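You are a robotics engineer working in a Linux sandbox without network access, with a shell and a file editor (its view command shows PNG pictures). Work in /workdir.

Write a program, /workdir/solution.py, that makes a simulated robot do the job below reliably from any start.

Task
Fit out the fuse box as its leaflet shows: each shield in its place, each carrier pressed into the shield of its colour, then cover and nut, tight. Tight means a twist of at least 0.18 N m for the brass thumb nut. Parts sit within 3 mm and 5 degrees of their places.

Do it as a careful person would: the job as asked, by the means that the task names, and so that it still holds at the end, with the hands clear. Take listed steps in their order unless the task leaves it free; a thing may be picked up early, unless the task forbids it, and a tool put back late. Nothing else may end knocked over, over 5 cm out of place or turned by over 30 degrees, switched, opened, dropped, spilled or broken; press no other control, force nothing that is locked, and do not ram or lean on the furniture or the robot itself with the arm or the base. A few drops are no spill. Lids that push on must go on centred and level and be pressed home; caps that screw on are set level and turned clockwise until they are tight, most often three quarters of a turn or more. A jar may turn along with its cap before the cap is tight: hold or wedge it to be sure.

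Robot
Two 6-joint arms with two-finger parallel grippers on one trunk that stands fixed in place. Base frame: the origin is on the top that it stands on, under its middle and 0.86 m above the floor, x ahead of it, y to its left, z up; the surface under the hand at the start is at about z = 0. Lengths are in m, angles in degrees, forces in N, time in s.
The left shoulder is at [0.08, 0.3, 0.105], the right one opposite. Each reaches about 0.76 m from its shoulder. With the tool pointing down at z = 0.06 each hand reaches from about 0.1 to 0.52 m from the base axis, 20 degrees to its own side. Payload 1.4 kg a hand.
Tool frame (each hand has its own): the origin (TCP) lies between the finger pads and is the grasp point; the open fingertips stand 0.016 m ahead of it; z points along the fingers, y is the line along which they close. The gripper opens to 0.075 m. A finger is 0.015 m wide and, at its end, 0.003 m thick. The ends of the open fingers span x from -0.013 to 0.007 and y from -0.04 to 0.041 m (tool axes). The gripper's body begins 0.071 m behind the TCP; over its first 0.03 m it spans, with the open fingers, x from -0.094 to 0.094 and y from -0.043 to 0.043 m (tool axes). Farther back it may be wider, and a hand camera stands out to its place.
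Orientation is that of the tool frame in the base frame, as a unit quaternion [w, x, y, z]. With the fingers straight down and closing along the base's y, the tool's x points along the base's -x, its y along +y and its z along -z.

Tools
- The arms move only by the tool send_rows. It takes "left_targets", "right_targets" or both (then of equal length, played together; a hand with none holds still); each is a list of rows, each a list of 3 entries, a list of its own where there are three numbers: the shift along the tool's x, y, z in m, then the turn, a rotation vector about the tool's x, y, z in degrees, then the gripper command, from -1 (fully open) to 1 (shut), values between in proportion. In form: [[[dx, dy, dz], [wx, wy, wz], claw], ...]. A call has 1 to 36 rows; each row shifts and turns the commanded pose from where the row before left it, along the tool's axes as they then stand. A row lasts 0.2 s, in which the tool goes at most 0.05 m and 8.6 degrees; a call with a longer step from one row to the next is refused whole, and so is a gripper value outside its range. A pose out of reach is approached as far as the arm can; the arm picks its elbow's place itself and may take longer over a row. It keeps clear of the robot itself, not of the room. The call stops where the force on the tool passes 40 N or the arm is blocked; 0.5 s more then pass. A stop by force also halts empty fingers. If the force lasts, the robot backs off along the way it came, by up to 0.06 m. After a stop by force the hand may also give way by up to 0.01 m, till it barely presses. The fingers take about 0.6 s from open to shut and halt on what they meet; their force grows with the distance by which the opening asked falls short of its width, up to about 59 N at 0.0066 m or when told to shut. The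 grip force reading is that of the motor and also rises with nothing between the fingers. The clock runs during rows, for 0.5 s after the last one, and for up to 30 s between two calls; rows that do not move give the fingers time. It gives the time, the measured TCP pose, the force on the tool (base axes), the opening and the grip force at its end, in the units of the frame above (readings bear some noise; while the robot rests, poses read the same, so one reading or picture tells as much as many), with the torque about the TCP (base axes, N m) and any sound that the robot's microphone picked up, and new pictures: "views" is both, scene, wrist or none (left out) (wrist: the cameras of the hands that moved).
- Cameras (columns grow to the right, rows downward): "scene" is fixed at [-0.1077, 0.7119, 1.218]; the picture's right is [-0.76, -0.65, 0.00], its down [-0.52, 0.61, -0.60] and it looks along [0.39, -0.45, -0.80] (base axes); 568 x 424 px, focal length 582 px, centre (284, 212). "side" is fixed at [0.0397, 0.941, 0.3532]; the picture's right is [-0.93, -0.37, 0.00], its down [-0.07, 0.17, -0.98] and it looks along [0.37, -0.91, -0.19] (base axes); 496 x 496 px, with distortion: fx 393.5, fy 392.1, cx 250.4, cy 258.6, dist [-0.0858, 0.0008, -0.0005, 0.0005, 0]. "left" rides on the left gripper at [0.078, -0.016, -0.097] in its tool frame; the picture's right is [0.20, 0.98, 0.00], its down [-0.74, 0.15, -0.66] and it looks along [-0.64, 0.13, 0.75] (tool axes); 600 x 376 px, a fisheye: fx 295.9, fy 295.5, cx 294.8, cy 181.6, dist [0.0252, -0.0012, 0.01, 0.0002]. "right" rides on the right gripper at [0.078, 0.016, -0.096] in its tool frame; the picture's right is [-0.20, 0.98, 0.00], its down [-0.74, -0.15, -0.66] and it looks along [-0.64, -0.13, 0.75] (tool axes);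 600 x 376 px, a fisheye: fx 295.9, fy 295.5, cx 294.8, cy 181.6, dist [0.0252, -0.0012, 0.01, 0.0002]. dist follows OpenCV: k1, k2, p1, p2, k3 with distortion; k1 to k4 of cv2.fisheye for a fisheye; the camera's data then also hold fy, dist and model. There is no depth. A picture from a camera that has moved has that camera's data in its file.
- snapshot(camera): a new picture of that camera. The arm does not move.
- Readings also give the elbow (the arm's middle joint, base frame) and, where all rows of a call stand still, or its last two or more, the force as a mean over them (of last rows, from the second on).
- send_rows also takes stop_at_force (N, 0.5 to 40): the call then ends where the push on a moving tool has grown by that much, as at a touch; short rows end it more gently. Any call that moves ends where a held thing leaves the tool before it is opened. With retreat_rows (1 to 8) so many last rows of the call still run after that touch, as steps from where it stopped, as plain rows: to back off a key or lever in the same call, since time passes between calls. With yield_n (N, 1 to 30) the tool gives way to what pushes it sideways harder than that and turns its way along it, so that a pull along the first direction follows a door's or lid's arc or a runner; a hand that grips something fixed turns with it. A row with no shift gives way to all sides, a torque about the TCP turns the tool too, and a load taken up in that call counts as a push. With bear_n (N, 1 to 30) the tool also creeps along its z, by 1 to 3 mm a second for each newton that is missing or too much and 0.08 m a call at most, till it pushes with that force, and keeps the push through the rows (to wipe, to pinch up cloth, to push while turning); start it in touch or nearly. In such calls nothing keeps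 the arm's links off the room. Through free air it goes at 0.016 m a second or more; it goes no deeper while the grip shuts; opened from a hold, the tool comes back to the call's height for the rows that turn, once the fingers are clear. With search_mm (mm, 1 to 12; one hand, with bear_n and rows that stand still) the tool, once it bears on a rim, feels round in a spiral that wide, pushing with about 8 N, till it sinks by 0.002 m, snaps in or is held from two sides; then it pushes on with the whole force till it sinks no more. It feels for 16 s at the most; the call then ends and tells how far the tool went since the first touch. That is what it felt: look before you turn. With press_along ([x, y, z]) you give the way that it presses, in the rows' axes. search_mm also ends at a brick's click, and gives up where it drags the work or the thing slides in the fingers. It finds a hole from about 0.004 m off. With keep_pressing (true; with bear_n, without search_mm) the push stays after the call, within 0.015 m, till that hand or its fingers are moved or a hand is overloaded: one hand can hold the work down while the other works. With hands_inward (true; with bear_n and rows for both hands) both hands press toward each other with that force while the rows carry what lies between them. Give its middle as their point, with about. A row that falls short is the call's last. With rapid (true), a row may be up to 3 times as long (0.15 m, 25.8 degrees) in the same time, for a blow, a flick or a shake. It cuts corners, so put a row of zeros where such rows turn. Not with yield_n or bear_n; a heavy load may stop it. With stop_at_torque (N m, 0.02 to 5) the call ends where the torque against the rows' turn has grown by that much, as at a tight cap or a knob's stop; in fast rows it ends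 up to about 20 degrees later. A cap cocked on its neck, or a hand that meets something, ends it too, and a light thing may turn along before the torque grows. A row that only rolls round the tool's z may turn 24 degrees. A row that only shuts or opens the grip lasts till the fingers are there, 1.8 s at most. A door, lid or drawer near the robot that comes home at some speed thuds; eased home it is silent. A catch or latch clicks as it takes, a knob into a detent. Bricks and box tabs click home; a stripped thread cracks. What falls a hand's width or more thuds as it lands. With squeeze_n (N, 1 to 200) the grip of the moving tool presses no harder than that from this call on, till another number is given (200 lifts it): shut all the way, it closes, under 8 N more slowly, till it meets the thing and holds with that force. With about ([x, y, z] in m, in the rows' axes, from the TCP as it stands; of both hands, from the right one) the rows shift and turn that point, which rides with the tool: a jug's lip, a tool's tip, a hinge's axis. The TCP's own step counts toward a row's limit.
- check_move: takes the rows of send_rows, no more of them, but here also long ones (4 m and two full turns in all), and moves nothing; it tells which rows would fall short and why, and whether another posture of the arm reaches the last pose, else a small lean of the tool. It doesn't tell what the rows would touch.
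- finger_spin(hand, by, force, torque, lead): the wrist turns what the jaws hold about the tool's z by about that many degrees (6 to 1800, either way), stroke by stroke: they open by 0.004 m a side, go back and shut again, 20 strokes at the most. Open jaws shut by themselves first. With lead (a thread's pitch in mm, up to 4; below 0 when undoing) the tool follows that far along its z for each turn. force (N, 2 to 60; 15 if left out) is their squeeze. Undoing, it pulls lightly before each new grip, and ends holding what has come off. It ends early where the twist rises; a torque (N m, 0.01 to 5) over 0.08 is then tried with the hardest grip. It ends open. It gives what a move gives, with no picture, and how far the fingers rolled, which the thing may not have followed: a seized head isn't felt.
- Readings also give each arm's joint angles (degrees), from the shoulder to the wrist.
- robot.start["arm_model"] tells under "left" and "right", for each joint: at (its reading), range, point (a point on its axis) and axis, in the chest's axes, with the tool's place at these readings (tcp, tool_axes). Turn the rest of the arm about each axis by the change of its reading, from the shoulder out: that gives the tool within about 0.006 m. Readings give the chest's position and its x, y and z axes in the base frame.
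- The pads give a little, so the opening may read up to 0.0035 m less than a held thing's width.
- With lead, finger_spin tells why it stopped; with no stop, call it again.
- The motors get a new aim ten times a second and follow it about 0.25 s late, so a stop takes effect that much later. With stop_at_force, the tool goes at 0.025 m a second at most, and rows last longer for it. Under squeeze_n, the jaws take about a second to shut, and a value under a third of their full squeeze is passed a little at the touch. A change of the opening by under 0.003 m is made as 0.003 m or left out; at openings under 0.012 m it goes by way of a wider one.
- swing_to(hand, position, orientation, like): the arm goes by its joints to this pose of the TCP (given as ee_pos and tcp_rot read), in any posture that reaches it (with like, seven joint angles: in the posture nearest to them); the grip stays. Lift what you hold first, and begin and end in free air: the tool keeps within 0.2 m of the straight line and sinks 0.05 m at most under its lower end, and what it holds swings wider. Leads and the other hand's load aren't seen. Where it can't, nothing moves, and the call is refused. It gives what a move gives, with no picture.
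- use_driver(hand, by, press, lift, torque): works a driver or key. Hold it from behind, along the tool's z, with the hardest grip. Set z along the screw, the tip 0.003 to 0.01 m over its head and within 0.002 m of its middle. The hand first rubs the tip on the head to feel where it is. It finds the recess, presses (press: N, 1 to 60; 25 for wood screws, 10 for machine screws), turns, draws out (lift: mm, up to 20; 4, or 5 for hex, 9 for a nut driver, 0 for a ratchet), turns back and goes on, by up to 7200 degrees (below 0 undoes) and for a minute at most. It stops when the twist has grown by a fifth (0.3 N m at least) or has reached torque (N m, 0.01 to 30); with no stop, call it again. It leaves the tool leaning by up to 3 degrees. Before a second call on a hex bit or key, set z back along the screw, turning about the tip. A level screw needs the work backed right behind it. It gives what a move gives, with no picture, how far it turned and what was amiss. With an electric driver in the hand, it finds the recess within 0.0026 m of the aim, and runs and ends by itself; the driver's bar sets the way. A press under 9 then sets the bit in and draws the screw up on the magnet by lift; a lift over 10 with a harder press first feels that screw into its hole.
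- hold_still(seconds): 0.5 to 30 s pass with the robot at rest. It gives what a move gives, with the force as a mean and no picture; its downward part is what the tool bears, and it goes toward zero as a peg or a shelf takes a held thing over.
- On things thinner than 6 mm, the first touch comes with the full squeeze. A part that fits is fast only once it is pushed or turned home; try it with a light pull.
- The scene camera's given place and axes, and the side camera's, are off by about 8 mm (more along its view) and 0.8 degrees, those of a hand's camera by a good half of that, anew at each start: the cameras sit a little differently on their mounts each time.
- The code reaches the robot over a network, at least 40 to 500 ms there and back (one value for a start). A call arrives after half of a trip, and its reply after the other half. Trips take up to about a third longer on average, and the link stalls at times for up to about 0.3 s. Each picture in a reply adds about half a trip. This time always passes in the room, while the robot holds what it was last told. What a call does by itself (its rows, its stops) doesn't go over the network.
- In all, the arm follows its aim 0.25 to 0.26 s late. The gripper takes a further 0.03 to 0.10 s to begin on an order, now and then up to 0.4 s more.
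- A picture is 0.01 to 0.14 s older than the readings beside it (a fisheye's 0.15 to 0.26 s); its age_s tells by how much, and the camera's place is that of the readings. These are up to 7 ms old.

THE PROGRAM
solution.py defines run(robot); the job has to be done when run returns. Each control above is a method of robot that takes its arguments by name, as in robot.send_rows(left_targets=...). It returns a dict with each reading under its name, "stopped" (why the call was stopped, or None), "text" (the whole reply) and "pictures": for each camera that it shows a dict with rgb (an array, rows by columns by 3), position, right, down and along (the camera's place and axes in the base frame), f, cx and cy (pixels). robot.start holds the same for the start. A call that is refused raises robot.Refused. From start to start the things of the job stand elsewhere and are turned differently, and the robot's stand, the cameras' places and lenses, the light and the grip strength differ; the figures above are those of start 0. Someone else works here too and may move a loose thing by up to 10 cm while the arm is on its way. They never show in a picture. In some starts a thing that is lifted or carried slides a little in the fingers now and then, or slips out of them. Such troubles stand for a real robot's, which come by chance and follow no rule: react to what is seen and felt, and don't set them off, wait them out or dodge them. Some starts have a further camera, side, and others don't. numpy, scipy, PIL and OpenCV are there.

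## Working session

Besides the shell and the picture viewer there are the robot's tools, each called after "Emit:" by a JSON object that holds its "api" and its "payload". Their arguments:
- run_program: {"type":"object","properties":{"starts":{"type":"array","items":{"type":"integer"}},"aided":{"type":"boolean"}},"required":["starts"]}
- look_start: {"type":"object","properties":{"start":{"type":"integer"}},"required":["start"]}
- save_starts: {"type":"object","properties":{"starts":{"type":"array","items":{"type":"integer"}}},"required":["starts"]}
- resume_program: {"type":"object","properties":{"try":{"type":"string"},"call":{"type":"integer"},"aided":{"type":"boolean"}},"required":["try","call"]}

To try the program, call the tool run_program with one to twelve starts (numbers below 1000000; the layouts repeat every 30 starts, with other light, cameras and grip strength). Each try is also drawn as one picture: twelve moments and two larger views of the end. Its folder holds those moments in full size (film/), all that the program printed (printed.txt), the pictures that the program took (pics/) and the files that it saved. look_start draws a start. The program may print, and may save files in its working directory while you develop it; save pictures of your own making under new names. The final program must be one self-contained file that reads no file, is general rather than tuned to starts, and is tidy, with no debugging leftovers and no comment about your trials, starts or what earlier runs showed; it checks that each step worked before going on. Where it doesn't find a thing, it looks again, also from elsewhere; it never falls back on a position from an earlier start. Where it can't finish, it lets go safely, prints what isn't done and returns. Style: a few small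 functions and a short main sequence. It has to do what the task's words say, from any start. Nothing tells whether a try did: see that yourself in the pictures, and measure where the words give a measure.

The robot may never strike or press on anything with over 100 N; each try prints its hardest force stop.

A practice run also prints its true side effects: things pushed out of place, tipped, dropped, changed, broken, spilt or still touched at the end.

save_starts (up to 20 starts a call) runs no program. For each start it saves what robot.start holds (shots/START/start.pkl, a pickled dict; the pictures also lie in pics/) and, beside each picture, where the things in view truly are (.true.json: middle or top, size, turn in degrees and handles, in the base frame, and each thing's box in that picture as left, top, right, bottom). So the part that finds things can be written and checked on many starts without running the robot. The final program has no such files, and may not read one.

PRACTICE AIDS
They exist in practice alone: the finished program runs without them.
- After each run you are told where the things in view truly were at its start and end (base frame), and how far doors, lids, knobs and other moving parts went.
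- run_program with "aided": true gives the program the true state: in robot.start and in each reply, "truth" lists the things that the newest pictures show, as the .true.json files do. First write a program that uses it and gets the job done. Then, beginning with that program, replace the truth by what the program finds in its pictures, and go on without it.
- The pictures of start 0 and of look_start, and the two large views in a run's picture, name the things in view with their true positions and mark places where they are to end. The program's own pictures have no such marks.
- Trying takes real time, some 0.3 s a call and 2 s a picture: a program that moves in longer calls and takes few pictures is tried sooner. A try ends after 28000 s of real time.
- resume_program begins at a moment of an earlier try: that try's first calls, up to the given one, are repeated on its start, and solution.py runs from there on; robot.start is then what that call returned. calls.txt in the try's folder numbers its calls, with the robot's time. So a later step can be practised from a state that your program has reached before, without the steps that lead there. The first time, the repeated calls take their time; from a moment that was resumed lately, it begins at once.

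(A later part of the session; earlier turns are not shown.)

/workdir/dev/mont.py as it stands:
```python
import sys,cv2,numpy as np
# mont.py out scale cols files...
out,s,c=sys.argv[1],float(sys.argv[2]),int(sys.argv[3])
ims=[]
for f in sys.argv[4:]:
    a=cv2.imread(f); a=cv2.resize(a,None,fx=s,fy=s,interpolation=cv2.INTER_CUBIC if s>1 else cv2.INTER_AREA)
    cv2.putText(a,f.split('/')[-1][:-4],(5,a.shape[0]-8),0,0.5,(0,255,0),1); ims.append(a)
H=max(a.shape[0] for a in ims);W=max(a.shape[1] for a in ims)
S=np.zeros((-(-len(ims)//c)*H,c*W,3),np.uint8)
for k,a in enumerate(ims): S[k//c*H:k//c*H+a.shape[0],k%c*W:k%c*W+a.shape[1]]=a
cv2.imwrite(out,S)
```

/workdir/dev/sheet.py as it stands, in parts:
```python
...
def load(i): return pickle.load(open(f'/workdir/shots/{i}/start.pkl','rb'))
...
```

```bash
cd /workdir/dev
cd ../runs/014_start0; sed -n '/\[241\] take red/,$p' notes.txt | cut -c1-150; python ../../dev/mont.py ../../dev/t.png 0.55 2 $(ls v*.jpg | tail -6 | head -4); python - <<'E'
import pickle
L=pickle.load(open('log.pkl','rb'))
for i in range(250,267):
    r=L[i][2];print(i,r['right_ee_pos'],r['right_contact_force'],[(x['centre'],x['tilt']) for x in r.get('truth',[]) if x['name'].startswith('red fuse c') and x['centre'][2]>.04],[x['centre'] for x in r.get('truth',[]) if x['name'].startswith('white fuse s') and x['centre'][1]<.1])
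E
```

```text
[241] take red carrier right tilt 6
[244]     red carrier 0.72 72 [ 0.3 -0.2 -0.1  0.  -0.  -0.1]
[245]       gap [-0.4 -1.3  0.7  0.1  0.1 -0.2]
[246]     red carrier 0.63 72 [-0.3 -0.2  0.  -0.1 -0.1  0.2]
[247]       gap [-0.6  0.2  1.2  0.1  0.3 -0.4]
[248]    width 43.2
[250]     red carrier 0.54 72 [ 0.3  0.1 -0.4  0.  -0.6  0. ]
[252]     red carrier 0.53 72 [-0.2  0.1 -0.1 -0.   0.   0. ]
[252]     white shield 0.88 60 [ 0.4  0.3 -0.   0.1 -0.2  0.8]
[252]    rel [-2.5 -1.  30.5 -0.1  0.4 -0.8]
[253]       gap [ 0.1 -1.4 -2.1  0.3 -0.2 -0.5]
[254]       gap [-0.5 -0.6 -1.3  0.1 -0.2 -0. ]
[255]       gap [ 0.7  0.4  1.2  0.1  0.2 -0. ]
[257]     red carrier 0.57 72 [ 0.3  0.1 -0.  -0.  -0.3  0. ]
[257]     white shield 0.67 44 [ 0.3  0.1  0.5 -0.   0.1  0.2]
[257]    rel [ 0.9 -0.6 17.2 -0.  -0.5 -0.2]
[258]       gap [-1.4 -1.  -0.9  0.2 -0.2 -0.4]
[259]       gap [ 1.4 -0.7  0.5 -0.2  0.2 -0.1]
[260]       gap [ 0.3  0.8  0.3  0.  -0.   0.2]
[262]    down [ 3.2 -1.4  6.1  0.2  0.7  0.3] [ 0.6 -0.4 27.5] [] TRUE [95.8 -0.7 11.   0.   2. ]
[266]     red carrier 0.28 72 [-0.  -0.3  0.  -1.5 -1.3 -1. ]
[266]     base 0.70 122 [0.7 0.7 0.7 0.3 0.3 0.3]
[266]    PLACED [95.8 -0.4  5.3 -1.3 -0.9 -0.7] TRUE [91.8 -0.8 -9.   0.   0. ]
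[266] take red carrier left tilt 0
[269]     red carrier 0.24 72 [-0.8  1.  -0.5  1.1  0.5  1. ]
250 [0.315, -0.169, 0.0834] [0.5, 0.1, -0.9] [([0.315, -0.167, 0.057], 0)] [[0.246, 0.09, 0.042]]
251 [0.2442, 0.0892, 0.1187] [1.8, 0.6, 0.8] [([0.244, 0.092, 0.09], 1)] [[0.246, 0.09, 0.042]]
252 [0.2442, 0.0892, 0.1186] [0.2, 0.4, 0.0] [([0.244, 0.092, 0.09], 1)] [[0.246, 0.09, 0.042]]
253 [0.2438, 0.0875, 0.1041] [1.4, 3.2, -0.1] [([0.244, 0.09, 0.075], 0)] [[0.246, 0.09, 0.042]]
254 [0.2445, 0.0868, 0.1048] [1.0, 2.6, 0.2] [([0.244, 0.089, 0.076], 0)] [[0.246, 0.09, 0.042]]
255 [0.2456, 0.0876, 0.1074] [-1.0, -0.7, -1.2] [([0.246, 0.091, 0.079], 1)] [[0.246, 0.09, 0.042]]
256 [0.2447, 0.0863, 0.1058] [1.5, 3.6, 0.8] [([0.245, 0.089, 0.077], 0)] [[0.246, 0.09, 0.042]]
257 [0.2447, 0.0863, 0.1058] [1.1, 2.0, 0.4] [([0.245, 0.089, 0.077], 0)] [[0.246, 0.09, 0.042]]
258 [0.2443, 0.0855, 0.1025] [1.1, 3.0, 0.8] [([0.244, 0.088, 0.074], 0)] [[0.246, 0.09, 0.042]]
259 [0.2447, 0.0881, 0.1042] [-0.3, -2.2, -0.8] [([0.246, 0.091, 0.076], 1)] [[0.246, 0.09, 0.042]]
260 [0.2461, 0.087, 0.1039] [-1.2, -2.5, -1.4] [([0.246, 0.09, 0.076], 1)] [[0.246, 0.09, 0.042]]
261 [0.2462, 0.087, 0.1039] [-1.2, -3.3, -1.7] [([0.246, 0.09, 0.076], 1)] [[0.246, 0.09, 0.042]]
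262 [0.2437, 0.0831, 0.0945] [0.6, -0.4, 27.5] [([0.245, 0.087, 0.072], 2)] [[0.246, 0.09, 0.042]]
263 [0.2442, 0.0848, 0.1003] [0.4, -1.0, -0.4] [([0.245, 0.091, 0.051], 0)] [[0.246, 0.09, 0.042]]
264 [0.246, 0.0863, 0.1055] [-0.7, -1.6, 0.2] [([0.245, 0.091, 0.051], 0)] [[0.246, 0.09, 0.042]]
265 [0.2442, 0.0837, 0.1173] [1.4, 1.4, -0.3] [([0.245, 0.091, 0.051], 0)] [[0.246, 0.09, 0.042]]
266 [0.244, 0.0839, 0.1173] [0.6, 1.0, 0.3] [([0.245, 0.091, 0.051], 0)] [[0.246, 0.09, 0.042]]
```

View /workdir/dev/t.png

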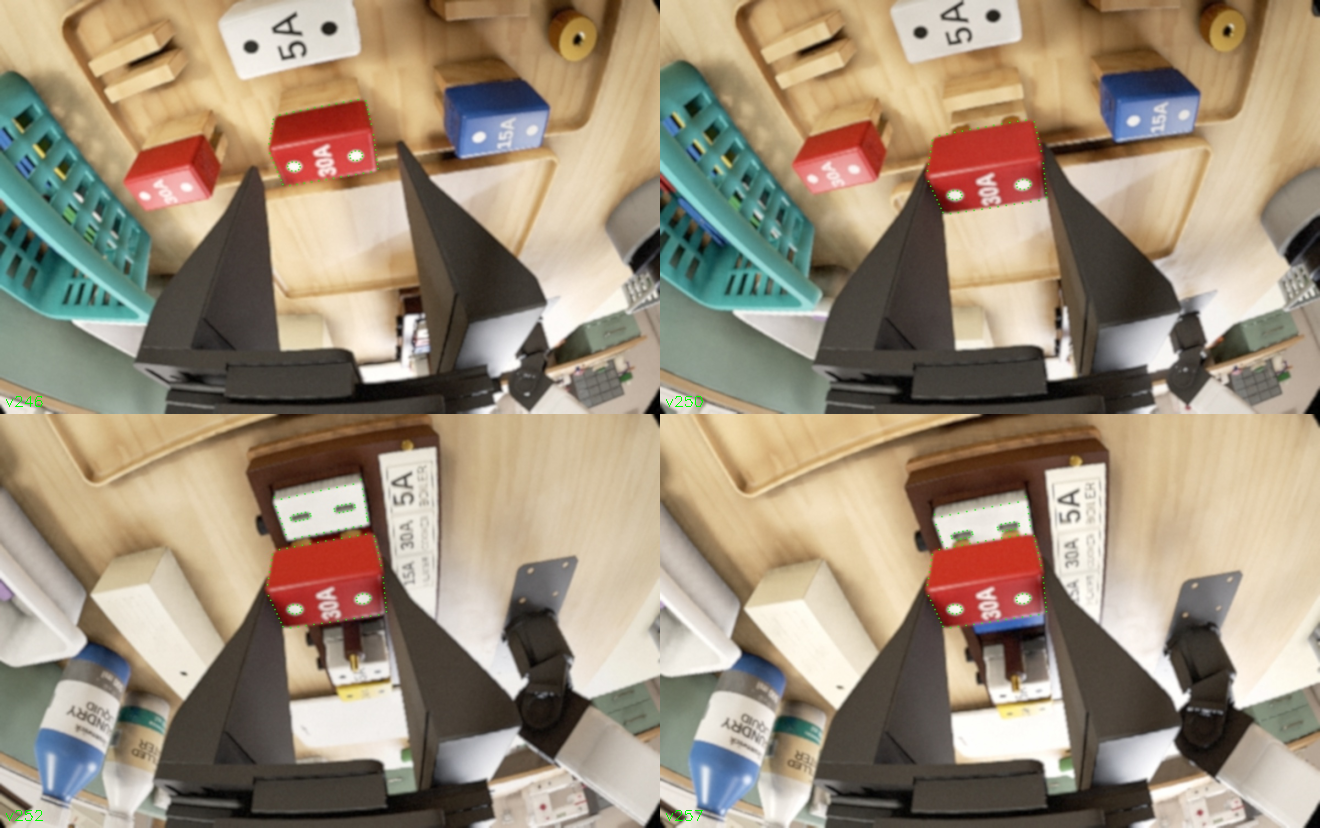

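```bash
cd /workdir; ls dev dev/src; wc -l dev/src/*
```

```text
dev:
D.pkl
D2.pkl
G.pkl
__pycache__
base0.py
base1.py
build.sh
cal_005_start10.pkl
cal_005_start4.pkl
cam.py
common.py
e1.py
e2.py
fit.py
geo.py
geo2.py
harness.py
kin.py
mont.py
replay.py
sheet.py
sheet0.png
sheet1.png
sheet2.png
sheet3.png
sheet4.png
sol.py
src
t.png
t1.py
t10.py
t11.py
t12.py
t13.py
t14.py
t15.py
t16.py
t2.png
t2.py
t20.py
t21.py
t22.py
t23.py
t24.py
t25.py
t3.py
t4.py
t5.py
t6.py
t7.py
t8.py
t9.py
t_005_start3.png
t_carrier.png
t_shield.png
x1.py
x2.py
x3.py
x4.py
x5.py
x6.py

dev/src:
a_poses.py
b_shapes.py
c_view.py
d_arm.py
e_survey.py
f_steps.py
   75 dev/src/a_poses.py
  122 dev/src/b_shapes.py
  173 dev/src/c_view.py
  185 dev/src/d_arm.py
  100 dev/src/e_survey.py
  118 dev/src/f_steps.py
  773 total
```

```bash
cd /workdir/dev; cat src/a_poses.py src/b_shapes.py src/c_view.py
```

```text
"""Fits out the fuse box: six shields, six carriers, the cover and the thumb nut.

Lengths are in mm, angles in degrees, and poses are 4 x 4 matrices. Parts are measured by fitting
their edges to the hand cameras' pictures. The left hand cannot reach the carrier tray, so the right
hand stands each carrier loosely in the last way, and the left hand takes it on from there.
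"""
from collections import namedtuple

import cv2
import numpy as np
from numpy.linalg import inv, norm
from scipy.optimize import least_squares
from scipy.spatial.transform import Rotation

# The leaflet: each way's colour and its distance from the stud, left to right, label in front.
WAYS = [("red", -92), ("yellow", -60), ("white", -28), ("blue", 28), ("red", 60), ("white", 92)]
DECK = 36       # height of the base's deck
TRAY = 4        # height of a tray's floor
TIP = 16        # fingertips ahead of the tool's origin
OPEN = 75       # widest opening of the fingers
CLEAR = 100     # height at which things pass over the stud


class Stuck(Exception):
    """A step that could not be done."""


# ---------------------------------------------------------------- poses

def shift(x=0, y=0, z=0):
    pose = np.eye(4)
    pose[:3, 3] = x, y, z
    return pose


def turn(x=0, y=0, z=0):
    pose = np.eye(4)
    pose[:3, :3] = cv2.Rodrigues(np.radians([x, y, z]))[0]
    return pose


def twist(step):
    return shift(*step[:3]) @ turn(*step[3:])


def between(start, end):
    """The shift and turn that lead from one pose to another, in the axes of the first."""
    step = inv(start) @ end
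    return np.r_[step[:3, 3], Rotation.from_matrix(step[:3, :3]).as_rotvec(degrees=True)]


def apply(pose, points):
    return points @ pose[:3, :3].T + pose[:3, 3]


def heading(pose):
    return np.degrees(np.arctan2(pose[1, 0], pose[0, 0]))


def flat(x, y, z, yaw):
    return shift(x, y, z) @ turn(z=yaw)


def level(pose):
    return flat(*pose[:3, 3], heading(pose))


def apart(a, b):
    return norm(a[:2, 3] - b[:2, 3])


def pointing_down(yaw=0, tilt=0):
    """The tool's orientation; a tilt above zero lowers the camera's side."""
    return turn(z=yaw) @ turn(y=180 - tilt)


# ---------------------------------------------------------------- what the things look like

class Shape:
    """Points on a thing's edges, boxes that may hide them, and a sketch of its top."""

    def __init__(self, size=None, floor=0, sketch=None, mix=(1, 1, 1), cell=1.4, yaws=(0,)):
        self.size, self.floor = size, floor
        self.sketch, self.mix, self.cell, self.yaws = sketch, mix, cell, yaws
        self.edges = np.zeros((0, 12))
        self.boxes = np.zeros((0, 2, 3))

    def point(self, at, along, across, sign=0, weight=1, radius=0):
        """Sign 1: brighter on the side that across points to; -1: darker; 0: either."""
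        row = [*at, *along / norm(along), *across / norm(across), sign, weight, radius]
        self.edges = np.vstack([self.edges, row])

    def line(self, a, b, across, count, **style):
        for at in np.linspace(a, b, count + 2)[1:-1]:
            self.point(at, np.subtract(b, a), np.array(across), **style)

    def rect(self, x, y, z, dx, dy, counts, up=0, **style):
        for k in (-1, 1):
            self.line((x - dx, y + k * dy, z), (x + dx, y + k * dy, z), (0, k, up), counts[0], **style)
            self.line((x + k * dx, y - dy, z), (x + k * dx, y + dy, z), (k, 0, up), counts[1], **style)

    def ring(self, y, z, size, count, **style):
        for angle in np.arange(count) * 2 * np.pi / count:
            out = np.array([np.cos(angle), np.sin(angle), 0])
            self.point(size * out + (0, y, z), np.cross((0, 0, 1), out), out, **style)

    def solid(self, x, y, bottom, top, dx, dy):
        self.boxes = np.vstack([self.boxes, [[[x - dx, y - dy, bottom], [x + dx, y + dy, top]]]])

    def block(self, bottom, counts, **style):
        dx, dy, top = self.size
        self.solid(0, 0, bottom, top, dx, dy)
        self.rect(0, 0, bottom, dx, dy, counts, -1, **style)
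        self.rect(0, 0, top, dx, dy, counts, 1, **style)
        for i, j in ((-1, -1), (-1, 1), (1, -1), (1, 1)):
            self.line((i * dx, j * dy, bottom), (i * dx, j * dy, top), (i, j, 0), counts[2], **style)

    def corners(self):
        dx, dy, top = self.size
        return np.array([(x, y, z) for x in (-dx, dx) for y in (-dy, dy) for z in (0, top)])


def within(x, y, dx, dy):
    return (abs(x) < dx) & (abs(y) < dy)


def base_shape():
    """The origin is on the deck at the stud; x runs along the ways and the label lies at -y."""
    base = Shape((131, 78, 0), DECK, cell=3, yaws=range(-130, -49, 5), sketch=lambda x, y: (
        within(x, y + 50, 114, 15) + 0.5 * ~within(x, y + 14.5, 127, 58), within(x, y + 14.5, 138, 68)))
    base.solid(0, -14.5, -22, 0, 120.9, 50.6)
    base.rect(0, -14.5, 0, 120.8, 50.5, (40, 20), weight=0.5)
    base.rect(0, -50, 0.2, 114, 15.1, (50, 10), sign=-1)
    for k in (-1, 1):
        base.solid(0, k * 25, 0, 4, 110, 0.8)
        for rib in (12, 44, 76, 108):
            base.solid(k * rib, 0, 0, 4, 1, 24)
        for _, x in WAYS:
            base.rect(x, k * 12, 0.1, 1.6, 4.55, (1, 3), sign=1)
            base.rect(x, k * 12, 0.1, 3.7, 4.55, (2, 3), sign=-1, weight=0.6)
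    base.solid(0, 0, 0, 41, 7, 7)
    base.solid(0, 0, 0, 52, 3, 3)
    return base


def shield_shape():
    shield = Shape((13, 23, 12), TRAY, yaws=range(-180, 0, 10), sketch=lambda x, y: (
        ~within(x, abs(y) - 12, 2.2, 5.5), within(x, y, 10.5, 20.5)))
    shield.block(0, (6, 10, 2))
    for k in (-1, 1):
        shield.rect(0, k * 12, 12, 2.15, 5.45, (2, 4), sign=1)
    return shield


def carrier_shape():
    carrier = Shape((12, 22, 47), TRAY + 1, yaws=range(-180, 0, 10), sketch=lambda x, y: (
        np.hypot(x, abs(y) - 13.5) > 2.8, within(x, abs(y) - 13.5, 9.5, 6.5)))
    carrier.block(20.6, (8, 12, 6), radius=2.3)
    for k in (-1, 1):
        carrier.ring(k * 13.5, 47, 2.7, 10)
    return carrier


def cover_shape():
    cover = Shape((114.5, 29.3, 44.5), 0, mix=(0, 0, 3), cell=3, yaws=range(-180, 0, 6), sketch=lambda x, y: (
        within(x, y, 114.5, 29.5) & (np.hypot(x, y) > 4), within(x, y, 126, 41)))
    cover.block(0, (40, 12, 8))
    cover.ring(0, 44.5, 4.3, 16, sign=1, weight=2)
    return cover


def nut_shape():
    nut = Shape((12.8, 12.8, 14), TRAY, mix=(3, 0, -3), sketch=lambda x, y: (
        (np.hypot(x, y) > 3.3) * (0.5 + 0.5 * (np.hypot(x, y) < 12.8)), np.hypot(x, y) < 16))
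    nut.solid(0, 0, 0, 14, 11, 11)
    nut.ring(0, 14, 12.8, 28)
    nut.ring(0, 14, 3.3, 12, sign=1)
    return nut


def fingers_shape(opening):
    fingers = Shape()
    for k in (-1, 1):
        y = k * (opening / 2 + 0.4)
        fingers.line((6.9, y + k * 2.8, 14), (6.9, y + k * 6.3, -6), (0, k, 0), 12, sign=1)
        fingers.line((6.9, y + k * 8.2, -14), (6.9, y + k * 19.1, -40), (0, k, 0), 12, sign=1, weight=0.5)
        fingers.line((-6.8, y, 14), (-35.5, y, -25), (-1, 0, 0), 14, sign=1)
        fingers.line((6.9, y + k * 0.7, 15), (6.9, y + k * 1.7, 15), (0, 0, 1), 2, sign=1, weight=2)
        fingers.line((6.9, y, 15), (-6.8, y, 15), (0, 0, 1), 3, sign=1)
    return fingers


FINGER = np.array([(7, 0, 16), (7, 3, 16), (-7, 0, 16), (-7, 3, 16), (7, 7, -6), (7, 20, -40),
                   (6, 25, -60), (7, 0, -60), (-51, 0, -45), (-60, 0, -60)])
BASE, SHIELD, CARRIER, COVER, NUT = base_shape(), shield_shape(), carrier_shape(), cover_shape(), nut_shape()
NAMES = {BASE: "base", SHIELD: "shield", CARRIER: "carrier", COVER: "cover", NUT: "nut"}


# ---------------------------------------------------------------- measuring in a picture

GAMMA = 2
Fit = namedtuple("Fit", "pose score count firmness")


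def contrast(change, sign):
    """How strong an edge is, from the change of the three colours across it."""
    return np.where(sign == 0, np.sqrt((change ** 2).mean(-1)), np.maximum(0, sign * change.mean(-1)))


def sample(picture, spots, method=cv2.INTER_LINEAR, border=cv2.BORDER_REPLICATE):
    return cv2.remap(picture, spots.astype(np.float32), None, method, borderMode=border)


def behind(boxes, points, eye, skin):
    """Which points lie behind one of the boxes, each shrunk by skin, as seen from the eye."""
    ray = (eye - points)[:, None] + 1e-9
    a = (boxes[:, 0] + skin - points[:, None]) / ray
    b = (boxes[:, 1] - skin - points[:, None]) / ray
    enter, leave = np.minimum(a, b).max(-1), np.maximum(a, b).min(-1)
    return ((leave > enter) & (leave > 0) & (enter < 1)).any(1)


class View:
    """A fisheye picture and the pose of its camera."""

    def __init__(self, picture, pose):
        self.light = cv2.GaussianBlur(np.float32(picture["rgb"] / 255) ** GAMMA, (0, 0), 0.6)
        self.rgb = 255 * self.light ** (1 / GAMMA)
        self.focal = np.array([picture["f"], picture["fy"]])
        self.centre = np.array([picture["cx"], picture["cy"]])
        self.lens = picture["dist"]
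        self.pose = pose
        self.free = np.zeros(self.rgb.shape[:2], np.uint8)
        self.free[4:-4, 4:-4] = 1
        self.blockers = []

    def project(self, pose, points):
        local = apply(inv(self.pose) @ pose, points)
        off_axis = np.hypot(local[..., 0], local[..., 1]) + 1e-9
        angle = np.minimum(np.arctan2(off_axis, local[..., 2]), 1.4)
        radius = angle * np.polyval([*self.lens[::-1], 1], angle ** 2)
        return local[..., :2] * (radius / off_axis)[..., None] * self.focal + self.centre

    def mask_fingers(self):
        for pose, points in self.fingers:
            hull = cv2.convexHull(self.project(pose, points).astype(np.int32))
            cv2.fillConvexPoly(self.free, hull, 0)
            cv2.polylines(self.free, [hull], True, 0, 7)

    def in_sight(self, pose, points):
        seen = sample(self.free, self.project(pose, points)[None], cv2.INTER_NEAREST)[0] > 0
        for shape, place in self.blockers:
            local = inv(place)
            seen &= ~behind(shape.boxes, apply(local @ pose, points), (local @ self.pose)[:3, 3], -1.2)
        return seen

    def outline(self, shape, pose):
        """The edge points in sight: their rows, pixels, normals and the pixels' change with the pose."""
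        eye = (inv(pose) @ self.pose)[:3, 3]
        points = shape.edges[:, :3]
        edges = shape.edges[self.in_sight(pose, points) & ~behind(shape.boxes, points, eye, 0.4)]
        points = edges[:, :3]
        pixels = self.project(pose, points)
        slope = np.stack([self.project(pose, points + 0.01 * axis) - pixels for axis in np.eye(3)], 1) / 0.01
        normals = np.einsum("nk,nkj->nj", edges[:, 3:6], slope) @ [[0, -1], [1, 0]]
        normals /= norm(normals, axis=1)[:, None] + 1e-9
        push = np.einsum("nkj,nj->nk", slope, normals)
        across = (push * edges[:, 6:9]).sum(1)
        side = np.where(across < 0, -1, 1)[:, None]
        normals, push = normals * side, push * side
        rounding = edges[:, 11] * np.maximum(0, np.sqrt(2) * abs(across) - norm(push, axis=1))
        change = np.hstack([push, np.radians(np.cross(points, push))])
        crisp = (edges[:, 11] == 0) | (rounding > 0)        # a rounded edge shows only as a silhouette
        return edges[crisp], (pixels - normals * rounding[:, None])[crisp], normals[crisp], change[crisp]

    def nearest_edges(self, pixels, normals, signs, reach):
        """How far along each normal the likeliest edge lies, and its contrast."""
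        steps = np.arange(-reach - 1, reach + 1.01, 0.5)
        light = sample(self.light, pixels[:, None] + steps[:, None] * normals[:, None], cv2.INTER_CUBIC)
        colours = light * 255 / GAMMA * (abs(light.mean(1, keepdims=True)) + 0.002) ** (1 / GAMMA - 1)
        strength = contrast(colours[:, 2:] - colours[:, :-2], signs[:, None])
        before, here, after, steps = strength[:, :-2], strength[:, 1:-1], strength[:, 2:], steps[2:-2]
        merit = here * ((here >= before) & (here > after)) * np.exp(-0.85 * (steps / reach) ** 2)
        best = np.arange(len(pixels)), merit.argmax(1)
        bend = np.minimum(before[best] - 2 * here[best] + after[best], -1e-6)
        nudge = np.clip(0.25 * (before[best] - after[best]) / bend, -0.25, 0.25)
        return steps[best[1]] + nudge, here[best] * (merit[best] > 0)

    def sweep(self, shape, pose, span, yaws):
        """The best of the poses that shift the shape by up to span pixels and turn it by one of the yaws."""
        smooth = cv2.GaussianBlur(self.rgb, (0, 0), 0.8)
        slopes = np.dstack([cv2.Sobel(smooth, -1, 1, 0), cv2.Sobel(smooth, -1, 0, 1)]) * self.free[..., None] / 8
        steps = np.arange(-span, span + 0.1, 1.5)
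        moves = np.stack(np.meshgrid(steps, steps), -1).reshape(-1, 2)
        best, best_merit = pose, 0
        for turned in (pose @ turn(z=yaw) for yaw in yaws):
            edges, pixels, normals, _ = (part[::len(part) // 160 + 1] for part in self.outline(shape, turned))
            if len(edges) < 12:
                continue
            found = sample(slopes.astype(np.float32), pixels[:, None] + moves, cv2.INTER_NEAREST)
            nx, ny = normals.astype(np.float32).T[..., None, None]
            across, along = found[..., :3] * nx + found[..., 3:] * ny, found[..., :3] * ny - found[..., 3:] * nx
            strength = np.maximum(0, contrast(across, edges[:, 9:10]) - np.sqrt((along ** 2).mean(-1)))
            merit = edges[:, 10] @ (strength / (strength + 8)) / edges[:, 10].sum()
            if merit.max() > best_merit:
                middle = edges[:, :3].mean(0)
                sideways = turned[:3, :3].T @ self.pose[:3, :2]
                slope = self.project(turned, middle + sideways.T) - self.project(turned, middle)
                best = turned @ shift(*sideways @ np.linalg.solve(slope.T, moves[merit.argmax()]))
                best_merit = merit.max()
        return best

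    def fit(self, shape, guess, doubt, span=0, yaws=(0,)):
        """Fits the shape's edges; doubt tells how far the pose may lie from the guess on its six axes."""
        pose = self.sweep(shape, guess, span, yaws) if span else guess
        prior = np.diag(1 / np.square(doubt))
        for reach in (5, 4, 3, 3, 2, 2, 2):
            edges, pixels, normals, change = self.outline(shape, pose)
            if len(edges) < 12:
                return Fit(guess, 0, 0, None)
            gaps, strength = self.nearest_edges(pixels, normals, edges[:, 9], reach)
            trust = weights = edges[:, 10] * strength ** 2 / (strength ** 2 + 36)
            back = between(pose, guess)
            for _ in range(4):
                firmness = change.T @ (change * weights[:, None])
                step = np.linalg.solve(firmness + prior, change.T @ (weights * gaps) + prior @ back)
                weights = trust / (1 + ((gaps - change @ step) / (0.35 * reach)) ** 2) ** 2
            pose = pose @ twist(step)
        return Fit(pose, weights.sum() / edges[:, 10].sum(), len(edges), firmness)

    def candidates(self, shape, floor):
        """Poses on that floor where the picture, seen as from above, is like the shape's sketch."""
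        steps = np.arange(-200, 200, shape.cell)
        x, y = np.meshgrid(*(self.pose[:2, 3] + 160 * self.pose[:2, 2])[:, None] + steps)
        pixels = self.project(np.eye(4), np.dstack([x, y, np.full_like(x, floor + shape.size[2])]))
        seen = np.float32(sample(self.free, pixels, cv2.INTER_NEAREST))
        grey = sample(self.rgb @ np.float32(shape.mix) / 3, pixels) * seen
        half = int((norm(shape.size[:2]) + 8) / shape.cell)
        grid = np.dstack(np.meshgrid(*[shape.cell * np.arange(-half, half + 1)] * 2, [0]))
        likeness = []
        for yaw in shape.yaws:
            sketch, area = np.float32(shape.sketch(*apply(turn(z=-yaw), grid)[..., :2].transpose(2, 0, 1)))
            sketch = cv2.GaussianBlur(sketch, (0, 0), 0.7) * area
            pairs = (seen, area), (grey, area), (grey ** 2, area), (seen, sketch), (seen, sketch ** 2), (grey, sketch)
            count, total, squares, drawn, drawn_squares, product = (
                cv2.filter2D(a, -1, b, borderType=cv2.BORDER_CONSTANT) for a, b in pairs)
            count = np.maximum(count, 1)
            spread = (squares - total ** 2 / count + 9 * count) * (drawn_squares - drawn ** 2 / count)
            match = (product - total * drawn / count) / np.sqrt(np.maximum(spread, 1))
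            likeness.append((abs(match) if shape is CARRIER else match) * np.minimum(1, count / area.sum() + 0.2))
        best, yaws = np.max(likeness, 0), np.array(shape.yaws)[np.argmax(likeness, 0)]
        peaks = np.argwhere((best == cv2.dilate(best, np.ones((15, 15)))) & (best > 0.5))
        peaks = sorted(map(tuple, peaks), key=lambda peak: -best[peak])[:12 if shape in (SHIELD, CARRIER) else 4]
        return [flat(x[peak], y[peak], floor, yaws[peak]) for peak in peaks]

    def colour(self, shape, pose):
        """The colour of a shield or carrier, from its top or, as that may glare, from the side that shows."""
        dx, dy, top = shape.size
        eye = (inv(pose) @ self.pose)[:3, 3]
        spread = np.linspace(-0.7, 0.7, 9)
        faces = [[(x * dx, y * dy, top) for x in (-0.6, 0.6) for y in spread],
                 [(np.sign(eye[0]) * dx, y * dy, top - 5) for y in spread] if abs(eye[0]) > abs(eye[1]) else
                 [(x * dx, np.sign(eye[1]) * dy, top - 5) for x in spread]]
        for points, palest in zip(map(np.array, faces), (0.62, 0.42)):
            colours = sample(self.rgb, self.project(pose, points)[None])[0][self.in_sight(pose, points)]
            red, green, blue = np.median(colours, 0) if len(colours) else (1, 1, 1)
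            if min(red, green, blue) < palest * max(red, green, blue):
                return "blue" if blue > red else "red" if green - blue < 0.35 * (red - blue) else "yellow"
        return "white"
```

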